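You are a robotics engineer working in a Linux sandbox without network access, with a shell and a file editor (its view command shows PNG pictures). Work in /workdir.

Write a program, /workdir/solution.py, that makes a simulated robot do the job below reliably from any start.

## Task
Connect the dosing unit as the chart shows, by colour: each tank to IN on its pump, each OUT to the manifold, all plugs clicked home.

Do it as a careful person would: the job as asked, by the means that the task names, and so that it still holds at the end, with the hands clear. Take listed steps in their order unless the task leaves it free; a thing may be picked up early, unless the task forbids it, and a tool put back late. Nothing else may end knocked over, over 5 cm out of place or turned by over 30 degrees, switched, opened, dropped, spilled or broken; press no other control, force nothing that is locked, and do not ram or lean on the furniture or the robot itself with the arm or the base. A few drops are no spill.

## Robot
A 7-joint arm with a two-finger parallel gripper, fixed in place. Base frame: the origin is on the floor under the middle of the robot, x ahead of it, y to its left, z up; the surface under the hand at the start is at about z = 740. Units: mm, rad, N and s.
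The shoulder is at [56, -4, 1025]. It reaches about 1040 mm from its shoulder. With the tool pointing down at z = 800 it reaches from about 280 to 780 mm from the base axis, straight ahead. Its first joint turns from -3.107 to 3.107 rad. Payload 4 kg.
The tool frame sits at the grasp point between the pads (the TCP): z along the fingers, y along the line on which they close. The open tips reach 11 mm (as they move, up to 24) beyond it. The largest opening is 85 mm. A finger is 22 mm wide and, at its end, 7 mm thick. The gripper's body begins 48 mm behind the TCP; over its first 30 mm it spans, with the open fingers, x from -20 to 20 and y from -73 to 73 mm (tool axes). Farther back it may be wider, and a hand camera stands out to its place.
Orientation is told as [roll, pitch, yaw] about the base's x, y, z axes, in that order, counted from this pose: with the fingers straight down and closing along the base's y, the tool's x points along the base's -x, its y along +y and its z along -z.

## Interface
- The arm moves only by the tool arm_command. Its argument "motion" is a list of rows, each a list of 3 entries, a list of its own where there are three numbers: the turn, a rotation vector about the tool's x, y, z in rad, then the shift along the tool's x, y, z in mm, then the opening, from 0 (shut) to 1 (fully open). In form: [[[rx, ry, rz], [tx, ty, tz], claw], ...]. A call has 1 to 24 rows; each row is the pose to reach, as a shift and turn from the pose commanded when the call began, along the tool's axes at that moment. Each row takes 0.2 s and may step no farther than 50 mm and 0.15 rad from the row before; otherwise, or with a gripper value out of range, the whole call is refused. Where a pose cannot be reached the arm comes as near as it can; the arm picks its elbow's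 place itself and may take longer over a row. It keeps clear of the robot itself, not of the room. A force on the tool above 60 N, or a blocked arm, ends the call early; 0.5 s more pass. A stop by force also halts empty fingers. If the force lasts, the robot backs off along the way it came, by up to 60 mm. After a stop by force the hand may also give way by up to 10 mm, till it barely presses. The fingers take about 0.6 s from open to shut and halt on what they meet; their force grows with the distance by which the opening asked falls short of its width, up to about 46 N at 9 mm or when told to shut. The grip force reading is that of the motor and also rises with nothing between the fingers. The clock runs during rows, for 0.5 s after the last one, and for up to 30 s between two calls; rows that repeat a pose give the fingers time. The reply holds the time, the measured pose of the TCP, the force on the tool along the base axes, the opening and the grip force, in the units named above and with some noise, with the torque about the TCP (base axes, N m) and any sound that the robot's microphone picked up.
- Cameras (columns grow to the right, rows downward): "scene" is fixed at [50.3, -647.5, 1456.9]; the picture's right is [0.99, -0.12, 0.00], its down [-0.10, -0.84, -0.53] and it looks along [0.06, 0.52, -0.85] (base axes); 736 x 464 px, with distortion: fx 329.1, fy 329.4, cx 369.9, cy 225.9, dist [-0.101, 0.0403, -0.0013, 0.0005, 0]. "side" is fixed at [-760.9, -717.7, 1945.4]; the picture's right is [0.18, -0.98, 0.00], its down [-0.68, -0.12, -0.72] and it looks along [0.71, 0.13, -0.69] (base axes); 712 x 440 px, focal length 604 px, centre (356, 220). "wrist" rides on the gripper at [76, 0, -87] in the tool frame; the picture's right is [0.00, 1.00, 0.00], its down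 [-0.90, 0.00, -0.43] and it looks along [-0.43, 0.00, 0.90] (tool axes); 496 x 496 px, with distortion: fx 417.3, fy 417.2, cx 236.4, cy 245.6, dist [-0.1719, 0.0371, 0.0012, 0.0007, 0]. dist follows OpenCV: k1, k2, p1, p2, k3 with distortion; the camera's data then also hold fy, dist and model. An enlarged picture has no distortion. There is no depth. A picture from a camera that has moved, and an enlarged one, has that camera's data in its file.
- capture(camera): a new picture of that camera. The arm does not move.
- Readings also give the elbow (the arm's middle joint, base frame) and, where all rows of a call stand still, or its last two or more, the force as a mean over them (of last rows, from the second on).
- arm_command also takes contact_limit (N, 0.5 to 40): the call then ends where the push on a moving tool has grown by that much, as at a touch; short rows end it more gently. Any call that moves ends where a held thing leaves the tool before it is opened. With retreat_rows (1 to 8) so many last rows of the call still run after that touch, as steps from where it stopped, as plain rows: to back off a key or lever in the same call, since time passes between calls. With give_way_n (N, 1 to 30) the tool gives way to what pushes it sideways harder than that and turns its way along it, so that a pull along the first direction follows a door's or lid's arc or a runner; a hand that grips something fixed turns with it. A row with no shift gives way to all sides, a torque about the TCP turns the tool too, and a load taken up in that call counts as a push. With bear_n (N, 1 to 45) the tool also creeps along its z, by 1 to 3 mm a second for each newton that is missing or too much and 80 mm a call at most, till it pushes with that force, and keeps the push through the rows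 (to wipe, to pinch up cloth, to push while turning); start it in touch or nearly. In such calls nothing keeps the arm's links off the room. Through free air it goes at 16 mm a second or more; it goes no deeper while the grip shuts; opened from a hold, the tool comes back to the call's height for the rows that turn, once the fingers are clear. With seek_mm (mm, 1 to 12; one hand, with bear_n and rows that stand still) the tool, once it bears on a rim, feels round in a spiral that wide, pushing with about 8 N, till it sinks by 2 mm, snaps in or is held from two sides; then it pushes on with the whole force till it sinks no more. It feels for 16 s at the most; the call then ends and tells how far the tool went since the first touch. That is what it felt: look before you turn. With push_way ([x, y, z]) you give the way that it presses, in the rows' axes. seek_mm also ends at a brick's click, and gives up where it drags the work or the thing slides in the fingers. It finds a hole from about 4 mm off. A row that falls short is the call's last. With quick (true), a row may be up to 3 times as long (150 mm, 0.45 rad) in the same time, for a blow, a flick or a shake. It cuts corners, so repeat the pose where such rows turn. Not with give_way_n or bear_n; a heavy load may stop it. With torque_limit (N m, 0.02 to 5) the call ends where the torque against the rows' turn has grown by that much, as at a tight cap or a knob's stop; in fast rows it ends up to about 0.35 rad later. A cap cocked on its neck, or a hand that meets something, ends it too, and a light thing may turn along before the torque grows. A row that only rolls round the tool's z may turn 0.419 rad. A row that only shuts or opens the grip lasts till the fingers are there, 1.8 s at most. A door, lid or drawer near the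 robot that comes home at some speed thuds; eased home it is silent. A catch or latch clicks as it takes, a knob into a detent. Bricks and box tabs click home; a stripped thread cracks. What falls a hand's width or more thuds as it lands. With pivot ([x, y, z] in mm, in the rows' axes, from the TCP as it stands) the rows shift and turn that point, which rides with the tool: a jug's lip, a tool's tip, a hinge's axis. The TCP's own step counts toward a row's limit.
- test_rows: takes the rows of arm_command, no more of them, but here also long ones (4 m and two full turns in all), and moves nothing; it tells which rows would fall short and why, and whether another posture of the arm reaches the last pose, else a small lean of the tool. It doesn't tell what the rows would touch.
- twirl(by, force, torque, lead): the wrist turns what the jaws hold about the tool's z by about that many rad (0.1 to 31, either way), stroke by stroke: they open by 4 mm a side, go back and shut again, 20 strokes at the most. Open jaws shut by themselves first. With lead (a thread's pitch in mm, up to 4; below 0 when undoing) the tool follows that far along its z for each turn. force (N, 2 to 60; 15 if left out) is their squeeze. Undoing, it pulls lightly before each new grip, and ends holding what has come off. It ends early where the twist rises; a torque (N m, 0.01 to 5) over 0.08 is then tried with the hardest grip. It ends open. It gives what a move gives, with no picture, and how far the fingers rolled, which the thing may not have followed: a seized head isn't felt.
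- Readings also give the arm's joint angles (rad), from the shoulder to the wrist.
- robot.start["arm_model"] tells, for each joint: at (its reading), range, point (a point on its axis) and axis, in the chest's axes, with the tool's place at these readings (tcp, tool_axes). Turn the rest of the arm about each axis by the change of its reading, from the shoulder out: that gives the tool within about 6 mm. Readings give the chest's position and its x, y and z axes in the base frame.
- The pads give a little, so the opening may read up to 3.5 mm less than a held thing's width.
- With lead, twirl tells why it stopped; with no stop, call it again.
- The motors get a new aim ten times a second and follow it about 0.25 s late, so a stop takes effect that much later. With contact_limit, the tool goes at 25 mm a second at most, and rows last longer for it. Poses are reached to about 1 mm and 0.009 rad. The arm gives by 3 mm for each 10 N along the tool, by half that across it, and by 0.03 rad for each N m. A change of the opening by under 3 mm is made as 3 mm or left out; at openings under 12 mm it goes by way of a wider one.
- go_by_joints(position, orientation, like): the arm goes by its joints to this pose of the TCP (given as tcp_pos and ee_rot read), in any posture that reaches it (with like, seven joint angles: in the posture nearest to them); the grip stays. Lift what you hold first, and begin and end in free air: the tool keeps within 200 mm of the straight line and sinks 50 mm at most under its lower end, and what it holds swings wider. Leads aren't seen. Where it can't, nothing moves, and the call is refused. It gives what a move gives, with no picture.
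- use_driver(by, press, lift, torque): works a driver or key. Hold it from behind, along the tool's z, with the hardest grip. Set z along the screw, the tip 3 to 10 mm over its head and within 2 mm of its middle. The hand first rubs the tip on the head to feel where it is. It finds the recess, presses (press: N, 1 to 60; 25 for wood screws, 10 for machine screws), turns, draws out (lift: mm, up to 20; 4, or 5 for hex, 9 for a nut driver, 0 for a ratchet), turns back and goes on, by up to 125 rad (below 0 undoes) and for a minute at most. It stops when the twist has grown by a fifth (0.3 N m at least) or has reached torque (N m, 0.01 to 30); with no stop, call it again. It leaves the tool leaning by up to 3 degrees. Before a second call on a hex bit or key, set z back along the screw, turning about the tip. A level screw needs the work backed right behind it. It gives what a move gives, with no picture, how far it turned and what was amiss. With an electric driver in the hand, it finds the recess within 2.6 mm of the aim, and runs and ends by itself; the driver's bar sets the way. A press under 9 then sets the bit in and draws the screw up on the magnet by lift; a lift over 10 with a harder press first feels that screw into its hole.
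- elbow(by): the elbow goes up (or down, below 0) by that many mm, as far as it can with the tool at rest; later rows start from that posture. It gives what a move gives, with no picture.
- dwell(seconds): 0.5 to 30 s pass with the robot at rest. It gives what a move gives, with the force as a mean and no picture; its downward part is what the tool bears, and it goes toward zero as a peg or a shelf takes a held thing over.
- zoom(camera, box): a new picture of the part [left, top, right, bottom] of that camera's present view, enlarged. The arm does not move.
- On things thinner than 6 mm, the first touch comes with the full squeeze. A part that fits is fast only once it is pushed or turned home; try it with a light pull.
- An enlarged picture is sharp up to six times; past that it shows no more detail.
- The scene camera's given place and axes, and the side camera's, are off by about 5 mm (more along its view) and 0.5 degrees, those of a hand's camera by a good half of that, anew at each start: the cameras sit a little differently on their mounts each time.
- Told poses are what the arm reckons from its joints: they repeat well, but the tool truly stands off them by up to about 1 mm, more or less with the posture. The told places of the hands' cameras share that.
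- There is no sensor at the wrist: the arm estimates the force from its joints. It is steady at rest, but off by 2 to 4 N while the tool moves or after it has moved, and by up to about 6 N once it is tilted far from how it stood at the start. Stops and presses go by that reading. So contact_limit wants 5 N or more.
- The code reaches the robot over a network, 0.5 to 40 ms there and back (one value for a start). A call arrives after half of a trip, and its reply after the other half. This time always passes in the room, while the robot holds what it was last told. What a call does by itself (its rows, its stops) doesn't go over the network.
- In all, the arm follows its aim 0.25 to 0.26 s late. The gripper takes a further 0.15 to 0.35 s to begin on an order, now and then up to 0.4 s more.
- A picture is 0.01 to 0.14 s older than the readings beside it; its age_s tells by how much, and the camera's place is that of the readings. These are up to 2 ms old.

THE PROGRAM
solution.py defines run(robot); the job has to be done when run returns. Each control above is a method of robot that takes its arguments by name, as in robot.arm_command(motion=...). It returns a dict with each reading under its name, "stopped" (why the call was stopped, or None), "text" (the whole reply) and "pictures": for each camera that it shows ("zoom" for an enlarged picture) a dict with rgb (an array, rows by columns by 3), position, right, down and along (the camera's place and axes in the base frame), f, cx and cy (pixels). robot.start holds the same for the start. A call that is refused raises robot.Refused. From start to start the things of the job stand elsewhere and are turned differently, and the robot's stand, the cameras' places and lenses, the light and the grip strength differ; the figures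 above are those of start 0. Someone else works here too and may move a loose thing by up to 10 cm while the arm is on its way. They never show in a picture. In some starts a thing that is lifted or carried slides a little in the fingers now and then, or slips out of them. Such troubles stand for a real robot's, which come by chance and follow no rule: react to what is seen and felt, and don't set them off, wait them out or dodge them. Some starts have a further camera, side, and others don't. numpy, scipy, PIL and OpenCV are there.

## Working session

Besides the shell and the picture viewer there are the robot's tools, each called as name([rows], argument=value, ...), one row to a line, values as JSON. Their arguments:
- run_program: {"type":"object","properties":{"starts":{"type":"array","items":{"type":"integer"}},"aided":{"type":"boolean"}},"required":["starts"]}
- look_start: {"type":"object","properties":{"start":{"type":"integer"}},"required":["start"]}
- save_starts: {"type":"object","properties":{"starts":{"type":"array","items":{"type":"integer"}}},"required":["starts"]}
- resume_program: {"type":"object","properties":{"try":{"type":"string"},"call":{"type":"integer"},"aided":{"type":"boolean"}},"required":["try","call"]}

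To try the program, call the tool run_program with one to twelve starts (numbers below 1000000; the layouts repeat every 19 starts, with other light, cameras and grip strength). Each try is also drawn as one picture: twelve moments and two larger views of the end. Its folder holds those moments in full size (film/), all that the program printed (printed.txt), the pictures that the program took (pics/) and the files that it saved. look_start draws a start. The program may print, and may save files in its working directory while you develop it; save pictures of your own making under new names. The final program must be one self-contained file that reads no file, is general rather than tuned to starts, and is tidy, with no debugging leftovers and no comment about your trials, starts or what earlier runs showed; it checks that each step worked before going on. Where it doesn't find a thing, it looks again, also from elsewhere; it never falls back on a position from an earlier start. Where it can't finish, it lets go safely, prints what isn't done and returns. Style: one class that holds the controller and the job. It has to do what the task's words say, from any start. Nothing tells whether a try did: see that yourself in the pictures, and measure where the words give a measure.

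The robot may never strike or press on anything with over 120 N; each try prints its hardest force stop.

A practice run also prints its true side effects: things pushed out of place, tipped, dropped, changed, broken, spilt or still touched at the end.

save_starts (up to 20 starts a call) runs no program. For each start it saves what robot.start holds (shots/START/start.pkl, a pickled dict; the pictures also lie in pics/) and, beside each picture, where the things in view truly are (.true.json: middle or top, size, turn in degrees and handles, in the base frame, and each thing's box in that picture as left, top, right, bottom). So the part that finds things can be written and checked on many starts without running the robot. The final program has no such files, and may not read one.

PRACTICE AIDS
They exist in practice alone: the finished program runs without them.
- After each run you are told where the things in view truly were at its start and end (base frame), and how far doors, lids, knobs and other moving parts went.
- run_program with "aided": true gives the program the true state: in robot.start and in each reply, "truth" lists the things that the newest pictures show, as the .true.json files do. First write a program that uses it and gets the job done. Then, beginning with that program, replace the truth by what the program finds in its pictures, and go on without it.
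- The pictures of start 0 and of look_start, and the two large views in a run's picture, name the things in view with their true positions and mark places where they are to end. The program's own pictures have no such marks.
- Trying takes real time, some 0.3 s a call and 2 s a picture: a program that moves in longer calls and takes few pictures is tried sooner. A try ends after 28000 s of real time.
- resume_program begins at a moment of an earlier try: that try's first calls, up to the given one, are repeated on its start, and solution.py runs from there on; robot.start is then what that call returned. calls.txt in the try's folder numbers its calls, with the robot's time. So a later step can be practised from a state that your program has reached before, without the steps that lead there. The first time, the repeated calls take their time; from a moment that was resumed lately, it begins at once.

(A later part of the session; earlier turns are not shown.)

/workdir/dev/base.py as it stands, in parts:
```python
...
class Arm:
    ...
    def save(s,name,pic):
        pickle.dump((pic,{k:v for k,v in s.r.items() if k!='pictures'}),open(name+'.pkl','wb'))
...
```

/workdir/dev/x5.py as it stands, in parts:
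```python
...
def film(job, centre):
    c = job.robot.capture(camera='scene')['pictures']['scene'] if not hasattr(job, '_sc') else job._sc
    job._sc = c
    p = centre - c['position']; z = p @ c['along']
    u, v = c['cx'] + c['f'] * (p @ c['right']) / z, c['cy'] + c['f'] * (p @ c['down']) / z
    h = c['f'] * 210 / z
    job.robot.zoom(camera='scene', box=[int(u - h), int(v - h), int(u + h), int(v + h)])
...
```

```bash
cd /workdir; head -60 solution.py
```

```text
"""Connects the six hoses of the dosing unit, by colour: tank to IN, OUT to the manifold.

All seeing is done with the wrist camera. Lengths are in mm, angles in rad, points in the base
frame. "Unit coordinates" are (along the row of sockets, out from their face, up from the bench).
"""
import heapq
from contextlib import suppress
from dataclasses import dataclass, replace
from itertools import permutations

import cv2
import numpy as np
from scipy.ndimage import map_coordinates
from scipy.optimize import least_squares
from scipy.spatial.distance import cdist
from scipy.spatial.transform import Rotation

UP = np.array([0.0, 0.0, 1.0])
DOWN_POSE = np.diag([-1.0, 1.0, -1.0])
FULL_OPENING = 85.0
SWIVELS = np.radians(np.arange(-60.0, 61.0, 5.0))
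STAND_POLE = np.array([-58.0, 165.0])
# The range of joints 2 to 4 within which the arm is drawn in and high.
RAISED_ARM = ([0.15, -0.5, 0.6], [0.6, 0.5, 1.4])
# How the arm yields: its joints (rad per N mm), the tool along its axes (mm per N) and about them.
JOINT_GIVE, TOOL_GIVE, TWIST_GIVE = 1e-6, (0.2, 0.2, 0.3), 2.5e-5

COLOURS = ("yellow", "blue", "green")
HUES = np.array([53.0, 215.0, 122.0], np.float32)
HUE_WIDTHS = np.array([20.0, 28.0, 40.0], np.float32)
SATURATIONS = np.array([0.82, 0.75, 0.68], np.float32)

ROLES = ("tank", "IN", "OUT", "manifold")
BENCH_GUESS = 740.0
# How far the bench reaches out from the unit's face, and beyond its last sockets.
BENCH_DEPTH, BENCH_BEYOND = 345.0, 300.0
SOCKET_HEIGHT = 45.0
RING_RADII = (7.2, 12.2)

# A plug is a coloured barrel with a nipple ahead of it and a white collar behind it.
BARREL_RADIUS, BARREL_HALF = 8.0, 14.0
NIPPLE_LENGTH, COLLAR_LENGTH, COLLAR_RADIUS = 14.0, 10.0, 5.4
PLUG_LENGTH = NIPPLE_LENGTH + 2 * BARREL_HALF + COLLAR_LENGTH
HOSE_RADIUS, HOSE_LENGTH = 3.0, 402.0
# A hose rests in a U of this width, up to so much wider once laid; held by its middle, it hangs this far.
HOSE_WIDTH, SPLAY, HANGING_LENGTH = 90.0, 1.3, 225.0
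TRACE_STEP = 5.0

# A plug is taken with the hand leaning, so that the hand later stays clear of the unit. The
# fingers' lowest corner then lies behind and under the barrel's middle.
LEAN, GRIP_BACK, GRIP_LOW = np.radians(32.0), 11.0, 7.3
FINGER_HALF, FINGER_THICKNESS = 11.0, 7.0
BARREL_OPENING, HOSE_OPENING, RELEASE_OPENING = 23.0, 16.0, 32.0
CARRY_HEIGHT, APPROACH_HEIGHT = 82.0, 75.0
PUSH_FORCES = (10, 15, 20, 25, 30, 35, 40, 45)
# A plug that stands out by less than the first is home; by more than the second, it is not in the bore.
SEAT_TOLERANCE, RIM_DEPTH = 2.8, 8.0
ROCKING = np.array([0.04, 0.0, 0.02])

# Hoses wait in slanting lanes on the bench: where the first begins, their width and their slant.
```

```bash
cd /workdir; grep -n -B14 -A8 "heard=thud" runs/037_start137/log.txt | cut -c1-220; echo; grep -n -B8 -A4 "Trying" runs/037_start134/log.txt | cut -c1-220; sed -n 195,212p runs/037_start137/calls.txt | cut -c1-200
```

```text
8-    #109 survey 7p: b-164/153 b-59/101 b94/261 y127/136* b172/259 y217/147* g283/116 g348/131 y416/153 y503/129 g561/146 g645/115
9-#110 t272 berth g[562, 147, 8]/20°>645 s0.80 link green OUT
10-    to g[808, 95, 8]/-24° s-4.86
11-    #119 grip[682, 315, 25] w6 lean0 dz -0.2 width 5.1
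12-    shifted cost 0.7 poses 7 from [682. 315.] to [764. 295.]
13-    #147 survey 5p: b-164/154 b-59/101 b94/261 y127/136* b171/258 y217/146* g283/117 g347/132 y416/153 y502/129 g838/107 g926/170
14-#148 t404 berth b[-164, 154, 8]/30°>-59 s0.83 link blue OUT
15-    to b[652, 95, 8]/-24° s-3.78
16-    #157 grip[-17, 296, 25] w6 lean0 dz -0.2 width 5.1
17-    shifted cost 0.1 poses 7 from [-17. 296.] to [608. 295.]
18-    #195 survey 7p: b94/261 y127/136* b171/258 y217/146* g283/116 g348/132 y416/153 y502/129 b629/93 b730/141 g838/107 g927/170
19-#196 t529 berth y[218, 147, 8]/-7°>127 s0.84 link yellow IN
20-    to y[-64, 95, 8]/24° s-0.23
21-    #205 grip[145, 338, 25] w6 lean0 dz -0.4 width 5.7
22:   #207 arm_command heard=thud stopped=None F=[0.7, 1.2, -1.5]
23-    shifted cost 0.2 poses 7 from [145. 338.] to [-21. 295.]
24-    #234 survey 5p: y-138/136 y-55/95 b90/251 b157/171 g283/116* g347/132* y416/153 y503/130 b629/93 b730/141 g838/107 g926/171
25-#235 t645 berth b[91, 251, 8]/58°>157 s0.94 link blue IN
26-    to b[112, 85, 8]/24° s-0.40
27-    #244 grip[281, 332, 25] w6 lean0 dz -0.4 width 4.8
28-    shifted cost 0.3 poses 7 from [281. 332.] to [155. 285.]
29-    #272 survey 5p: y-139/137 y-56/96 b10/141 b137/86 g283/116 g347/132 y416/153 y503/130 b629/94 b730/142 g838/107 g927/170
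30-#273 t751 berth y[416, 153, 8]/16°>503 s0.88 link yellow OUT

1-#25 t32 calibrate 
2-    err [ 0.6  1.1 -2.2 -3.4 -5.  -0.4] bench 739.3 dist 560 facing 0
3-    #72 survey 6p: b1/201 b89/181 y224/98 y314/103 g377/104* y422/73* g488/180* y520/89* g573/99* g634/125* b749/84 b838/69
4-#73 t128 berth b[89, 182, 8]/13°>1 s0.97 link blue IN
5-    to b[82, 75, 8]/24° s-0.98
6:Trying again: the fingers shut to 0.0 mm instead of 6 mm.
7-#84 t162 put_down 
8-    #106 survey 6p: b1/201 b89/181 y224/99 y314/104 g377/105* y422/73* g488/180* y520/89* g573/99* g634/125* b749/85 b837/69
9-#107 t204 berth b[1, 201, 8]/12°>89 s0.97 link blue IN
10-    to b[82, 75, 8]/24° s-0.98
195 528.8 s capture
196 536.7 s go_by_joints
197 537.5 s arm_command
198 537.5 s capture
199 540.9 s arm_command
200 556.1 s go_by_joints
201 556.8 s arm_command
202 559.0 s arm_command
203 562.0 s arm_command
204 562.7 s arm_command
205 563.9 s arm_command
206 567.6 s arm_command
207 577.4 s arm_command
208 578.9 s go_by_joints
209 580.5 s go_by_joints
210 581.8 s go_by_joints
211 585.3 s dwell
212 586.4 s go_by_joints
```

run_program(starts=[150,151,152,153,154,155,156,157,158,159,160,161])

```text
start 150: the program ran to its end; ended at 2182 s after 1028 calls; force stops 0; side effects: none; picture: runs/038_start150/film.png
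truly, at the start (base frame, mm): blue hose middle [267.0, 284.0, 744.0]; blue hose plug middle [388.0, 331.0, 748.0], turned -89.0 degrees; blue hose plug middle [389.0, 241.0, 748.0], turned -89.0 degrees; yellow hose middle [374.0, 180.0, 744.0]; yellow hose plug middle [504.0, 192.0, 748.0], turned -107.0 degrees; yellow hose plug middle [479.0, 106.0, 748.0], turned -107.0 degrees; green hose middle [374.0, -5.0, 744.0]; green hose plug middle [476.0, 50.0, 748.0], turned -68.0 degrees; green hose plug middle [509.0, -34.0, 748.0], turned -68.0 degrees; yellow hose middle [296.0, -78.0, 744.0]; yellow hose plug middle [426.0, -74.0, 748.0], turned -108.0 degrees; yellow hose plug middle [397.0, -159.0, 748.0], turned -108.0 degrees; green hose middle [359.0, -237.0, 744.0]; green hose plug middle [483.0, -199.0, 748.0], turned -93.0 degrees; green hose plug middle [478.0, -289.0, 748.0], turned -93.0 degrees; blue hose middle [384.0, -415.0, 744.0]
truly, at the end (base frame, mm): blue hose middle [440.0, -192.0, 765.0]; blue hose plug middle [548.0, -74.0, 785.0], turned -89.0 degrees; blue hose plug middle [547.0, -314.0, 785.0], turned -91.0 degrees; yellow hose middle [447.0, 206.0, 770.0]; yellow hose plug middle [548.0, 345.0, 785.0], turned -90.0 degrees; yellow hose plug middle [547.0, 68.0, 785.0], turned -92.0 degrees; green hose middle [452.0, 30.0, 763.0]; green hose plug middle [547.0, 165.0, 785.0], turned -88.0 degrees; green hose plug middle [548.0, -120.0, 785.0], turned -92.0 degrees; yellow hose middle [448.0, -119.0, 765.0]; yellow hose plug middle [548.0, 20.0, 785.0], turned -88.0 degrees; yellow hose plug middle [547.0, -259.0, 785.0], turned -92.0 degrees; green hose middle [435.0, -269.0, 765.0]; green hose plug middle [547.0, -168.0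, 785.0], turned -89.0 degrees; green hose plug middle [548.0, -370.0, 785.0], turned -90.0 degrees; blue hose middle [448.0, 115.0, 769.0]
All twelve plugs are home.

start 151: the program ran to its end; ended at 1328 s after 753 calls; force stops 0; side effects: none; picture: runs/038_start151/film.png
truly, at the start (base frame, mm): blue hose middle [80.0, 572.0, 744.0]; blue hose plug middle [84.0, 702.0, 748.0], turned -22.0 degrees; blue hose plug middle [167.0, 669.0, 748.0], turned -22.0 degrees; yellow hose middle [200.0, 458.0, 744.0]; yellow hose plug middle [274.0, 565.0, 748.0], turned -55.0 degrees; yellow hose plug middle [325.0, 491.0, 748.0], turned -55.0 degrees; green hose middle [280.0, 312.0, 744.0]; green hose plug middle [325.0, 431.0, 748.0], turned -41.0 degrees; green hose plug middle [386.0, 385.0, 748.0], turned -36.0 degrees; yellow hose middle [301.0, 308.0, 746.0]; yellow hose plug middle [384.0, 418.0, 748.0], turned -55.0 degrees; yellow hose plug middle [427.0, 319.0, 748.0], turned -61.0 degrees; green hose middle [445.0, 263.0, 744.0]; green hose plug middle [523.0, 367.0, 748.0], turned -55.0 degrees; green hose plug middle [572.0, 292.0, 748.0], turned -57.0 degrees; blue hose middle [487.0, 134.0, 744.0]
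truly, at the end (base frame, mm): blue hose middle [236.0, 538.0, 769.0]; blue hose plug middle [207.0, 708.0, 785.0], turned -43.0 degrees; blue hose plug middle [405.0, 510.0, 785.0], turned -47.0 degrees; yellow hose middle [170.0, 604.0, 770.0]; yellow hose plug middle [144.0, 773.0, 785.0], turned -45.0 degrees; yellow hose plug middle [340.0, 577.0, 785.0], turned -45.0 degrees; green hose middle [303.0, 476.0, 763.0]; green hose plug middle [271.0, 645.0, 785.0], turned -44.0 degrees; green hose plug middle [472.0, 444.0, 785.0], turned -46.0 degrees; yellow hose middle [401.0, 374.0, 765.0]; yellow hose plug middle [373.0, 543.0, 785.0], turned -43.0 degrees; yellow hose plug middle [570.0, 345.0, 785.0], turned -47.0 degrees; green hose middle [497.0, 259.0, 765.0]; green hose plug middle [506.0, 410.0, 785.0], turned -44.0 degrees; green hose plug middle [649.0, 267.0, 785.0], turned -45.0 degrees; blue hose middle [448.0, 316.0, 766.0]
All twelve plugs are home.

start 152: the program ran to its end; ended at 1699 s after 852 calls; force stops 0; side effects: none; picture: runs/038_start152/film.png
truly, at the start (base frame, mm): blue hose middle [409.0, -88.0, 744.0]; blue hose plug middle [485.0, -193.0, 748.0], turned -164.0 degrees; blue hose plug middle [398.0, -218.0, 748.0], turned -165.0 degrees; yellow hose middle [388.0, -186.0, 747.0]; yellow hose plug middle [470.0, -296.0, 748.0], turned -165.0 degrees; yellow hose plug middle [347.0, -316.0, 748.0], turned -176.0 degrees; green hose middle [365.0, -335.0, 744.0]; green hose plug middle [491.0, -368.0, 748.0], turned -125.0 degrees; green hose plug middle [439.0, -442.0, 748.0], turned -125.0 degrees; yellow hose middle [164.0, -452.0, 746.0]; yellow hose plug middle [292.0, -470.0, 748.0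], turned -117.0 degrees; yellow hose plug middle [260.0, -532.0, 748.0], turned -110.0 degrees; green hose middle [89.0, -507.0, 748.0]; green hose plug middle [185.0, -588.0, 748.0], turned -148.0 degrees; green hose plug middle [147.0, -613.0, 748.0], turned -131.0 degrees; blue hose middle [67.0, -572.0, 744.0]
truly, at the end (base frame, mm): blue hose middle [433.0, -342.0, 769.0]; blue hose plug middle [603.0, -313.0, 785.0], turned -134.0 degrees; blue hose plug middle [404.0, -512.0, 785.0], turned -136.0 degrees; yellow hose middle [497.0, -277.0, 770.0]; yellow hose plug middle [667.0, -250.0, 785.0], turned -134.0 degrees; yellow hose plug middle [471.0, -446.0, 785.0], turned -136.0 degrees; green hose middle [369.0, -409.0, 763.0]; green hose plug middle [539.0, -377.0, 785.0], turned -133.0 degrees; green hose plug middle [338.0, -578.0, 785.0], turned -136.0 degrees; yellow hose middle [268.0, -508.0, 766.0]; yellow hose plug middle [437.0, -479.0, 785.0], turned -133.0 degrees; yellow hose plug middle [239.0, -677.0, 785.0], turned -136.0 degrees; green hose middle [152.0, -603.0, 765.0]; green hose plug middle [304.0, -612.0, 785.0], turned -134.0 degrees; green hose plug middle [161.0, -755.0, 785.0], turned -135.0 degrees; blue hose middle [209.0, -554.0, 766.0]
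All twelve plugs are home.

start 153: the program ran to its end; ended at 1634 s after 837 calls; force stops 0; side effects: none; picture: runs/038_start153/film.png
truly, at the start (base frame, mm): blue hose middle [252.0, 224.0, 744.0]; blue hose plug middle [361.0, 294.0, 748.0], turned -78.0 degrees; blue hose plug middle [380.0, 207.0, 748.0], turned -77.0 degrees; yellow hose middle [340.0, 40.0, 744.0]; yellow hose plug middle [463.0, 70.0, 748.0], turned -97.0 degrees; yellow hose plug middle [458.0, -19.0, 748.0], turned -98.0 degrees; green hose middle [319.0, -72.0, 744.0]; green hose plug middle [457.0, -83.0, 748.0], turned -114.0 degrees; green hose plug middle [382.0, -195.0, 748.0], turned -133.0 degrees; yellow hose middle [360.0, -162.0, 747.0]; yellow hose plug middle [489.0, -128.0, 748.0], turned -95.0 degrees; yellow hose plug middle [473.0, -225.0, 749.0], turned -97.0 degrees; green hose middle [343.0, -251.0, 745.0]; green hose plug middle [463.0, -280.0, 748.0], turned -124.0 degrees; green hose plug middle [438.0, -340.0, 748.0], turned -115.0 degrees; blue hose middle [366.0, -521.0, 744.0]
truly, at the end (base frame, mm): blue hose middle [448.0, 64.0, 769.0]; blue hose plug middle [548.0, 205.0, 785.0], turned -90.0 degrees; blue hose plug middle [548.0, -76.0, 785.0], turned -91.0 degrees; yellow hose middle [447.0, 157.0, 770.0]; yellow hose plug middle [548.0, 295.0, 785.0], turned -90.0 degrees; yellow hose plug middle [548.0, 18.0, 785.0], turned -91.0 degrees; green hose middle [451.0, -28.0, 763.0]; green hose plug middle [548.0, 115.0, 785.0], turned -89.0 degrees; green hose plug middle [548.0, -170.0, 785.0], turned -91.0 degrees; yellow hose middle [449.0, -169.0, 766.0]; yellow hose plug middle [548.0, -30.0, 785.0],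 turned -89.0 degrees; yellow hose plug middle [548.0, -309.0, 785.0], turned -91.0 degrees; green hose middle [434.0, -318.0, 766.0]; green hose plug middle [548.0, -217.0, 785.0], turned -89.0 degrees; green hose plug middle [547.0, -420.0, 785.0], turned -90.0 degrees; blue hose middle [441.0, -243.0, 766.0]
All twelve plugs are home.

start 154: the program ran to its end; ended at 1922 s after 948 calls; force stops 0; side effects: none; picture: runs/038_start154/film.png
truly, at the start (base frame, mm): blue hose middle [16.0, 446.0, 743.0]; blue hose plug middle [96.0, 549.0, 748.0], turned -58.0 degrees; blue hose plug middle [143.0, 472.0, 748.0], turned -58.0 degrees; yellow hose middle [200.0, 354.0, 744.0]; yellow hose plug middle [254.0, 472.0, 748.0], turned -45.0 degrees; yellow hose plug middle [318.0, 408.0, 748.0], turned -45.0 degrees; green hose middle [199.0, 442.0, 746.0]; green hose plug middle [273.0, 553.0, 748.0], turned -58.0 degrees; green hose plug middle [321.0, 476.0, 748.0], turned -58.0 degrees; yellow hose middle [331.0, 317.0, 744.0]; yellow hose plug middle [435.0, 395.0, 748.0], turned -74.0 degrees; yellow hose plug middle [461.0, 308.0, 748.0], turned -74.0 degrees; green hose middle [432.0, 204.0, 746.0]; green hose plug middle [528.0, 301.0, 748.0], turned -63.0 degrees; green hose plug middle [565.0, 192.0, 749.0], turned -75.0 degrees; blue hose middle [525.0, 161.0, 744.0]
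truly, at the end (base frame, mm): blue hose middle [272.0, 504.0, 769.0]; blue hose plug middle [243.0, 674.0, 785.0], turned -44.0 degrees; blue hose plug middle [441.0, 475.0, 785.0], turned -46.0 degrees; yellow hose middle [206.0, 568.0, 770.0]; yellow hose plug middle [179.0, 737.0, 785.0], turned -45.0 degrees; yellow hose plug middle [375.0, 541.0, 785.0], turned -46.0 degrees; green hose middle [340.0, 439.0, 764.0]; green hose plug middle [306.0, 610.0, 785.0], turned -44.0 degrees; green hose plug middle [508.0, 409.0, 785.0], turned -46.0 degrees; yellow hose middle [436.0, 339.0, 766.0]; yellow hose plug middle [409.0, 508.0, 785.0], turned -44.0 degrees; yellow hose plug middle [606.0, 310.0, 785.0], turned -46.0 degrees; green hose middle [533.0, 224.0, 765.0]; green hose plug middle [541.0, 375.0, 785.0], turned -45.0 degrees; green hose plug middle [684.0, 231.0, 785.0], turned -45.0 degrees; blue hose middle [484.0, 281.0, 766.0]
All twelve plugs are home.

start 155: the program ran to its end; ended at 1682 s after 848 calls; force stops 0; side effects: none; picture: runs/038_start155/film.png
truly, at the start (base frame, mm): blue hose middle [282.0, 283.0, 743.0]; blue hose plug middle [399.0, 340.0, 748.0], turned -84.0 degrees; blue hose plug middle [408.0, 251.0, 748.0], turned -84.0 degrees; yellow hose middle [388.0, 166.0, 744.0]; yellow hose plug middle [508.0, 216.0, 748.0], turned -88.0 degrees; yellow hose plug middle [512.0, 126.0, 748.0], turned -88.0 degrees; green hose middle [361.0, 125.0, 746.0]; green hose plug middle [484.0, 162.0, 748.0], turned -93.0 degrees; green hose plug middle [482.0, 79.0, 748.0], turned -91.0 degrees; yellow hose middle [419.0, 29.0, 744.0]; yellow hose plug middle [556.0, 27.0, 748.0], turned -122.0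 degrees; yellow hose plug middle [509.0, -50.0, 748.0], turned -122.0 degrees; green hose middle [376.0, -187.0, 744.0]; green hose plug middle [475.0, -103.0, 748.0], turned -70.0 degrees; green hose plug middle [506.0, -187.0, 748.0], turned -70.0 degrees; blue hose middle [390.0, -312.0, 744.0]
truly, at the end (base frame, mm): blue hose middle [498.0, 213.0, 769.0]; blue hose plug middle [597.0, 355.0, 785.0], turned -88.0 degrees; blue hose plug middle [598.0, 74.0, 785.0], turned -91.0 degrees; yellow hose middle [496.0, 307.0, 769.0]; yellow hose plug middle [598.0, 445.0, 785.0], turned -90.0 degrees; yellow hose plug middle [596.0, 168.0, 785.0], turned -92.0 degrees; green hose middle [485.0, -168.0, 765.0]; green hose plug middle [598.0, -67.0, 785.0], turned -90.0 degrees; green hose plug middle [598.0, -270.0, 785.0], turned -90.0 degrees; yellow hose middle [500.0, -25.0, 766.0]; yellow hose plug middle [598.0, 120.0, 785.0], turned -89.0 degrees; yellow hose plug middle [598.0, -159.0, 785.0], turned -91.0 degrees; green hose middle [501.0, 123.0, 763.0]; green hose plug middle [598.0, 265.0, 785.0], turned -89.0 degrees; green hose plug middle [598.0, -20.0, 785.0], turned -91.0 degrees; blue hose middle [490.0, -93.0, 765.0]
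All twelve plugs are home.

start 156: the program ran to its end; ended at 1685 s after 850 calls; force stops 0; side effects: none; picture: runs/038_start156/film.png
truly, at the start (base frame, mm): blue hose middle [93.0, 304.0, 739.0]; blue hose plug middle [141.0, 426.0, 748.0], turned -40.0 degrees; blue hose plug middle [197.0, 372.0, 749.0], turned -36.0 degrees; yellow hose middle [184.0, 380.0, 744.0]; yellow hose plug middle [253.0, 490.0, 748.0], turned -52.0 degrees; yellow hose plug middle [309.0, 419.0, 748.0], turned -53.0 degrees; green hose middle [283.0, 317.0, 744.0]; green hose plug middle [377.0, 393.0, 748.0], turned -73.0 degrees; green hose plug middle [412.0, 337.0, 748.0], turned -64.0 degrees; yellow hose middle [424.0, 146.0, 744.0]; yellow hose plug middle [444.0, 274.0, 748.0], turned -29.0 degrees; yellow hose plug middle [523.0, 230.0, 748.0], turned -29.0 degrees; green hose middle [543.0, 48.0, 744.0]; green hose plug middle [553.0, 178.0, 748.0], turned -24.0 degrees; green hose plug middle [635.0, 140.0, 748.0], turned -24.0 degrees; blue hose middle [634.0, -36.0, 744.0]
truly, at the end (base frame, mm): blue hose middle [342.0, 432.0, 768.0]; blue hose plug middle [313.0, 602.0, 785.0], turned -43.0 degrees; blue hose plug middle [512.0, 404.0, 785.0], turned -46.0 degrees; yellow hose middle [276.0, 498.0, 769.0]; yellow hose plug middle [250.0, 667.0, 785.0], turned -45.0 degrees; yellow hose plug middle [445.0, 470.0, 785.0], turned -47.0 degrees; green hose middle [408.0, 370.0, 763.0]; green hose plug middle [377.0, 539.0, 785.0], turned -44.0 degrees; green hose plug middle [578.0, 338.0, 785.0], turned -47.0 degrees; yellow hose middle [508.0, 267.0, 766.0]; yellow hose plug middle [479.0, 436.0, 785.0], turned -43.0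 degrees; yellow hose plug middle [677.0, 239.0, 785.0], turned -46.0 degrees; green hose middle [603.0, 153.0, 765.0]; green hose plug middle [612.0, 304.0, 785.0], turned -45.0 degrees; green hose plug middle [755.0, 161.0, 785.0], turned -45.0 degrees; blue hose middle [554.0, 210.0, 766.0]
All twelve plugs are home.

start 157: the program ran to its end; ended at 1857 s after 934 calls; force stops 0; side effects: none; picture: runs/038_start157/film.png
truly, at the start (base frame, mm): blue hose middle [9.0, 618.0, 744.0]; blue hose plug middle [97.0, 714.0, 748.0], turned -63.0 degrees; blue hose plug middle [138.0, 634.0, 748.0], turned -63.0 degrees; yellow hose middle [127.0, 491.0, 744.0]; yellow hose plug middle [188.0, 606.0, 748.0], turned -49.0 degrees; yellow hose plug middle [248.0, 538.0, 748.0], turned -49.0 degrees; green hose middle [237.0, 420.0, 746.0]; green hose plug middle [315.0, 528.0, 748.0], turned -54.0 degrees; green hose plug middle [362.0, 449.0, 748.0], turned -56.0 degrees; yellow hose middle [292.0, 386.0, 744.0]; yellow hose plug middle [349.0, 508.0, 748.0], turned -43.0 degrees; yellow hose plug middle [405.0, 440.0, 748.0], turned -42.0 degrees; green hose middle [406.0, 274.0, 744.0]; green hose plug middle [498.0, 366.0, 748.0], turned -65.0 degrees; green hose plug middle [536.0, 284.0, 748.0], turned -65.0 degrees; blue hose middle [538.0, 100.0, 744.0]
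truly, at the end (base frame, mm): blue hose middle [447.0, 316.0, 766.0]; blue hose plug middle [439.0, 476.0, 785.0], turned -44.0 degrees; blue hose plug middle [610.0, 306.0, 785.0], turned -46.0 degrees; yellow hose middle [170.0, 603.0, 770.0]; yellow hose plug middle [144.0, 773.0, 785.0], turned -45.0 degrees; yellow hose plug middle [340.0, 577.0, 785.0], turned -45.0 degrees; green hose middle [303.0, 476.0, 763.0]; green hose plug middle [271.0, 645.0, 785.0], turned -44.0 degrees; green hose plug middle [472.0, 444.0, 785.0], turned -46.0 degrees; yellow hose middle [401.0, 374.0, 766.0]; yellow hose plug middle [373.0, 543.0, 785.0], turned -43.0 degrees; yellow hose plug middle [571.0, 345.0, 785.0], turned -46.0 degrees; green hose middle [497.0, 259.0, 765.0]; green hose plug middle [506.0, 410.0, 785.0], turned -44.0 degrees; green hose plug middle [649.0, 267.0, 785.0], turned -45.0 degrees; blue hose middle [236.0, 539.0, 769.0]
All twelve plugs are home.

start 158: the program ran to its end; ended at 1896 s after 944 calls; force stops 0; side effects: none; picture: runs/038_start158/film.png
truly, at the start (base frame, mm): blue hose middle [120.0, 406.0, 745.0]; blue hose plug middle [171.0, 524.0, 748.0], turned -43.0 degrees; blue hose plug middle [229.0, 473.0, 749.0], turned -38.0 degrees; yellow hose middle [207.0, 477.0, 744.0]; yellow hose plug middle [240.0, 602.0, 748.0], turned -35.0 degrees; yellow hose plug middle [314.0, 551.0, 748.0], turned -35.0 degrees; green hose middle [338.0, 202.0, 746.0]; green hose plug middle [373.0, 324.0, 748.0], turned -33.0 degrees; green hose plug middle [421.0, 294.0, 748.0], turned -23.0 degrees; yellow hose middle [397.0, 224.0, 744.0]; yellow hose plug middle [452.0, 348.0, 748.0], turned -44.0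 degrees; yellow hose plug middle [521.0, 266.0, 748.0], turned -48.0 degrees; green hose middle [493.0, 100.0, 744.0]; green hose plug middle [546.0, 219.0, 748.0], turned -44.0 degrees; green hose plug middle [610.0, 156.0, 748.0], turned -44.0 degrees; blue hose middle [532.0, -64.0, 743.0]
truly, at the end (base frame, mm): blue hose middle [518.0, 245.0, 766.0]; blue hose plug middle [510.0, 406.0, 785.0], turned -44.0 degrees; blue hose plug middle [680.0, 235.0, 785.0], turned -46.0 degrees; yellow hose middle [240.0, 533.0, 770.0]; yellow hose plug middle [214.0, 702.0, 785.0], turned -45.0 degrees; yellow hose plug middle [410.0, 506.0, 785.0], turned -46.0 degrees; green hose middle [373.0, 405.0, 763.0]; green hose plug middle [342.0, 575.0, 785.0], turned -44.0 degrees; green hose plug middle [542.0, 373.0, 785.0], turned -47.0 degrees; yellow hose middle [472.0, 303.0, 766.0]; yellow hose plug middle [444.0, 472.0, 785.0], turned -44.0 degrees; yellow hose plug middle [642.0, 275.0, 785.0], turned -46.0 degrees; green hose middle [568.0, 188.0, 766.0]; green hose plug middle [577.0, 340.0, 785.0], turned -45.0 degrees; green hose plug middle [719.0, 196.0, 785.0], turned -45.0 degrees; blue hose middle [307.0, 468.0, 769.0]
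All twelve plugs are home.

start 159: the program ran to its end; ended at 1524 s after 809 calls; force stops 0; side effects: none; picture: runs/038_start159/film.png
truly, at the start (base frame, mm): blue hose middle [59.0, 498.0, 746.0]; blue hose plug middle [74.0, 627.0, 748.0], turned -25.0 degrees; blue hose plug middle [130.0, 597.0, 749.0], turned -16.0 degrees; yellow hose middle [65.0, 532.0, 748.0]; yellow hose plug middle [142.0, 640.0, 749.0], turned -54.0 degrees; yellow hose plug middle [190.0, 559.0, 748.0], turned -57.0 degrees; green hose middle [241.0, 329.0, 744.0]; green hose plug middle [288.0, 450.0, 748.0], turned -41.0 degrees; green hose plug middle [356.0, 390.0, 748.0], turned -40.0 degrees; yellow hose middle [323.0, 315.0, 746.0]; yellow hose plug middle [348.0, 441.0, 748.0], turned -31.0 degrees; yellow hose plug middle [424.0, 398.0, 748.0], turned -31.0 degrees; green hose middle [375.0, 174.0, 744.0]; green hose plug middle [391.0, 303.0, 748.0], turned -27.0 degrees; green hose plug middle [471.0, 262.0, 748.0], turned -27.0 degrees; blue hose middle [557.0, 112.0, 744.0]
truly, at the end (base frame, mm): blue hose middle [200.0, 574.0, 769.0]; blue hose plug middle [172.0, 744.0, 785.0], turned -44.0 degrees; blue hose plug middle [370.0, 545.0, 785.0], turned -47.0 degrees; yellow hose middle [135.0, 639.0, 770.0]; yellow hose plug middle [108.0, 808.0, 785.0], turned -44.0 degrees; yellow hose plug middle [304.0, 612.0, 785.0], turned -46.0 degrees; green hose middle [462.0, 294.0, 765.0]; green hose plug middle [471.0, 446.0, 785.0], turned -45.0 degrees; green hose plug middle [613.0, 302.0, 785.0], turned -45.0 degrees; yellow hose middle [366.0, 410.0, 766.0]; yellow hose plug middle [338.0, 578.0, 785.0], turned -44.0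 degrees; yellow hose plug middle [536.0, 381.0, 785.0], turned -46.0 degrees; green hose middle [267.0, 512.0, 763.0]; green hose plug middle [236.0, 681.0, 785.0], turned -45.0 degrees; green hose plug middle [437.0, 479.0, 785.0], turned -47.0 degrees; blue hose middle [412.0, 352.0, 765.0]
All twelve plugs are home.

start 160: the program ran to its end; ended at 1894 s after 932 calls; force stops 0; side effects: none; picture: runs/038_start160/film.png
truly, at the start (base frame, mm): blue hose middle [340.0, 343.0, 744.0]; blue hose plug middle [468.0, 321.0, 748.0], turned -120.0 degrees; blue hose plug middle [423.0, 243.0, 748.0], turned -120.0 degrees; yellow hose middle [385.0, 27.0, 744.0]; yellow hose plug middle [518.0, 55.0, 748.0], turned -97.0 degrees; yellow hose plug middle [493.0, -34.0, 748.0], turned -96.0 degrees; green hose middle [368.0, 62.0, 746.0]; green hose plug middle [492.0, 100.0, 748.0], turned -93.0 degrees; green hose plug middle [489.0, 13.0, 748.0], turned -93.0 degrees; yellow hose middle [313.0, -203.0, 745.0]; yellow hose plug middle [401.0, -109.0, 748.0], turned -63.0 degrees; yellow hose plug middle [438.0, -182.0, 749.0], turned -59.0 degrees; green hose middle [324.0, -245.0, 746.0]; green hose plug middle [458.0, -256.0, 748.0], turned -116.0 degrees; green hose plug middle [401.0, -358.0, 748.0], turned -126.0 degrees; blue hose middle [319.0, -520.0, 744.0]
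truly, at the end (base frame, mm): blue hose middle [447.0, 63.0, 768.0]; blue hose plug middle [547.0, 204.0, 785.0], turned -88.0 degrees; blue hose plug middle [548.0, -76.0, 785.0], turned -91.0 degrees; yellow hose middle [447.0, 157.0, 769.0]; yellow hose plug middle [548.0, 295.0, 785.0], turned -90.0 degrees; yellow hose plug middle [548.0, 18.0, 785.0], turned -91.0 degrees; green hose middle [435.0, -319.0, 765.0]; green hose plug middle [548.0, -218.0, 785.0], turned -89.0 degrees; green hose plug middle [548.0, -420.0, 785.0], turned -90.0 degrees; yellow hose middle [448.0, -170.0, 765.0]; yellow hose plug middle [548.0, -30.0, 785.0], turned -88.0 degrees; yellow hose plug middle [548.0, -310.0, 785.0], turned -91.0 degrees; green hose middle [451.0, -28.0, 763.0]; green hose plug middle [548.0, 115.0, 785.0], turned -89.0 degrees; green hose plug middle [548.0, -170.0, 785.0], turned -91.0 degrees; blue hose middle [440.0, -244.0, 766.0]
All twelve plugs are home.

start 161: the program ran to its end; ended at 1937 s after 966 calls; force stops 0; side effects: none; picture: runs/038_start161/film.png
truly, at the start (base frame, mm): blue hose middle [254.0, 406.0, 744.0]; blue hose plug middle [382.0, 385.0, 748.0], turned -120.0 degrees; blue hose plug middle [337.0, 307.0, 748.0], turned -120.0 degrees; yellow hose middle [381.0, 201.0, 744.0]; yellow hose plug middle [470.0, 296.0, 748.0], turned -63.0 degrees; yellow hose plug middle [510.0, 216.0, 748.0], turned -63.0 degrees; green hose middle [302.0, 60.0, 746.0]; green hose plug middle [422.0, 115.0, 748.0], turned -84.0 degrees; green hose plug middle [426.0, 24.0, 748.0], turned -86.0 degrees; yellow hose middle [359.0, -11.0, 744.0]; yellow hose plug middle [436.0, 100.0, 748.0], turned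 -57.0 degrees; yellow hose plug middle [499.0, -19.0, 748.0], turned -74.0 degrees; green hose middle [372.0, -141.0, 744.0]; green hose plug middle [501.0, -152.0, 748.0], turned -115.0 degrees; green hose plug middle [463.0, -234.0, 748.0], turned -115.0 degrees; blue hose middle [306.0, -389.0, 744.0]
truly, at the end (base frame, mm): blue hose middle [440.0, -144.0, 765.0]; blue hose plug middle [547.0, -24.0, 785.0], turned -89.0 degrees; blue hose plug middle [548.0, -265.0, 785.0], turned -90.0 degrees; yellow hose middle [447.0, 256.0, 770.0]; yellow hose plug middle [548.0, 395.0, 785.0], turned -90.0 degrees; yellow hose plug middle [548.0, 118.0, 785.0], turned -90.0 degrees; green hose middle [450.0, 73.0, 763.0]; green hose plug middle [548.0, 215.0, 785.0], turned -89.0 degrees; green hose plug middle [548.0, -70.0, 785.0], turned -92.0 degrees; yellow hose middle [448.0, -68.0, 766.0]; yellow hose plug middle [548.0, 70.0, 785.0], turned -89.0 degrees; yellow hose plug middle [548.0, -209.0, 785.0], turned -92.0 degrees; green hose middle [435.0, -218.0, 765.0]; green hose plug middle [548.0, -118.0, 785.0], turned -89.0 degrees; green hose plug middle [548.0, -320.0, 785.0], turned -90.0 degrees; blue hose middle [448.0, 164.0, 769.0]
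All twelve plugs are home.
```

```bash
cd /workdir; for d in runs/038_start*; do echo "== $d: $(cat $d/printed.txt | tr '\n' '|' | cut -c1-300)"; done; ls runs/038_start150 runs/038_start150/film; grep -il "thud" runs/038_start*/*.txt; grep -c "DEV HARNESS" solution.py
```

```text
== runs/038_start150: All twelve plugs are home.|
== runs/038_start151: All twelve plugs are home.|
== runs/038_start152: All twelve plugs are home.|
== runs/038_start153: All twelve plugs are home.|
== runs/038_start154: All twelve plugs are home.|
== runs/038_start155: All twelve plugs are home.|
== runs/038_start156: All twelve plugs are home.|
== runs/038_start157: All twelve plugs are home.|
== runs/038_start158: All twelve plugs are home.|
== runs/038_start159: All twelve plugs are home.|
== runs/038_start160: All twelve plugs are home.|
== runs/038_start161: All twelve plugs are home.|
runs/038_start150:
calls.txt
film
film.png
pics
printed.txt
solution.py

runs/038_start150/film:
00_0s.png
01_39s.png
02_117s.png
03_204s.png
04_347s.png
05_500s.png
06_779s.png
07_1082s.png
08_1351s.png
09_1594s.png
10_1961s.png
11_2182s.png
0
```

View /workdir/runs/038_start150/film.png

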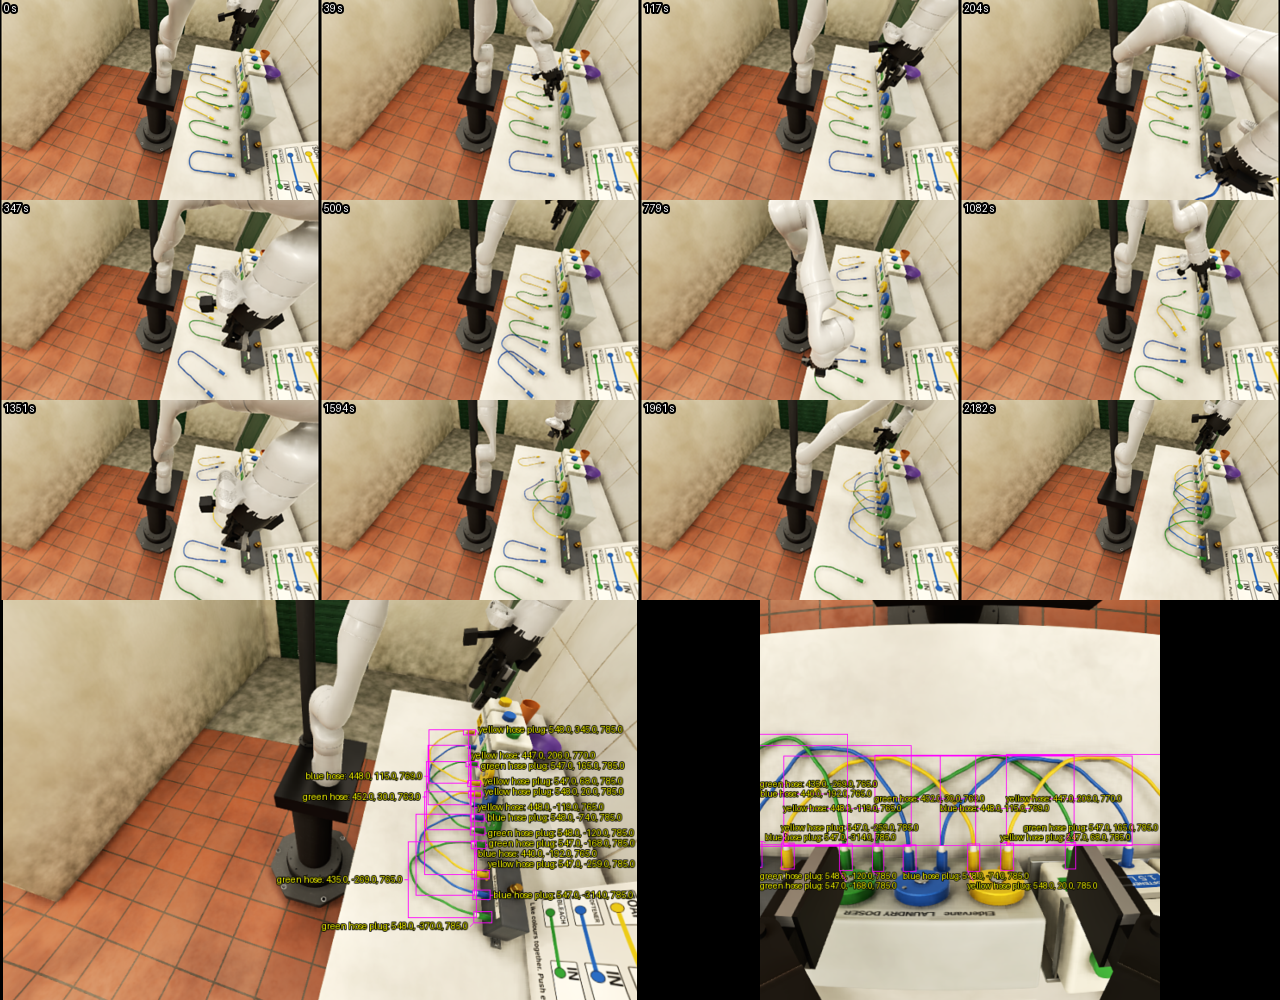

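```bash
cd /workdir && ls runs/038_start151/pics | tail -12; tail -30 runs/038_start151/calls.txt; cmp solution.py runs/038_start151/solution.py && echo same; grep -n "def run" -A45 solution.py | tail -90
```

```text
795_zoom.json
795_zoom.png
798_wrist.json
798_wrist.png
799_zoom.json
799_zoom.png
802_wrist.json
802_wrist.png
803_zoom.json
803_zoom.png
806_wrist.json
806_wrist.png
724 1311.4 s arm_command
725 1311.4 s capture
726 1311.5 s zoom
727 1311.5 s zoom
728 1313.0 s go_by_joints
729 1313.8 s arm_command
730 1313.8 s capture
731 1313.8 s zoom
732 1313.8 s zoom
733 1315.4 s go_by_joints
734 1316.1 s arm_command
735 1316.1 s capture
736 1316.2 s zoom
737 1316.2 s zoom
738 1317.8 s go_by_joints
739 1318.8 s go_by_joints
740 1319.5 s arm_command
741 1319.5 s capture
742 1319.5 s zoom
743 1320.9 s go_by_joints
744 1321.6 s arm_command
745 1321.7 s capture
746 1321.7 s zoom
747 1323.4 s go_by_joints
748 1324.1 s arm_command
749 1324.1 s capture
750 1324.1 s zoom
751 1327.2 s go_by_joints
752 1327.9 s arm_command
753 1328.0 s capture
same
1948:    def run(self):
1949-        """Takes step after step. After one that fails it lets go safely and goes on from a fresh look."""
1950-        failures = 0
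1951-        for _ in range(MOST_STEPS):
1952-            try:
1953-                if not self.advance():
1954-                    break
1955-                failures = 0
1956-            except (Trouble, self.robot.Refused, ValueError, IndexError) as trouble:
1957-                print(f"Trying again: {trouble}.")
1958-                failures += 1
1959-                with suppress(Trouble, self.robot.Refused):
1960-                    self.put_down()
1961-                if failures == MOST_FAILURES:
1962-                    break
1963-        if not self.links:
1964-            print("Nothing is connected: the sockets were not found.")
1965-            return
1966-        with suppress(Trouble, self.robot.Refused):
1967-            self.look_down(self.from_unit(self.middle, 150, 0), 500)
1968-        missing = [str(socket) for socket in self.sockets if not socket.home]
1969-        print(f"Not clicked home: {', '.join(missing)}." if missing else "All twelve plugs are home.")
1970-
1971-
1972:def run(robot):
1973-    DosingJob(robot).run()
```

```bash
cd /workdir && python3 - <<'E'
from PIL import Image
import glob
ims=[]
for d in sorted(glob.glob('runs/038_start*')):
    im=Image.open(d+'/film.png').convert('RGB')
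    W,H=im.size
    ims.append(im.crop((760,600,1160,1000)))
M=Image.new('RGB',(1600,1200))
for i,im in enumerate(ims):
    M.paste(im,((i%4)*400,(i//4)*400))
M.save('dev/ends038.png')
E
```

```text
(no output)
```

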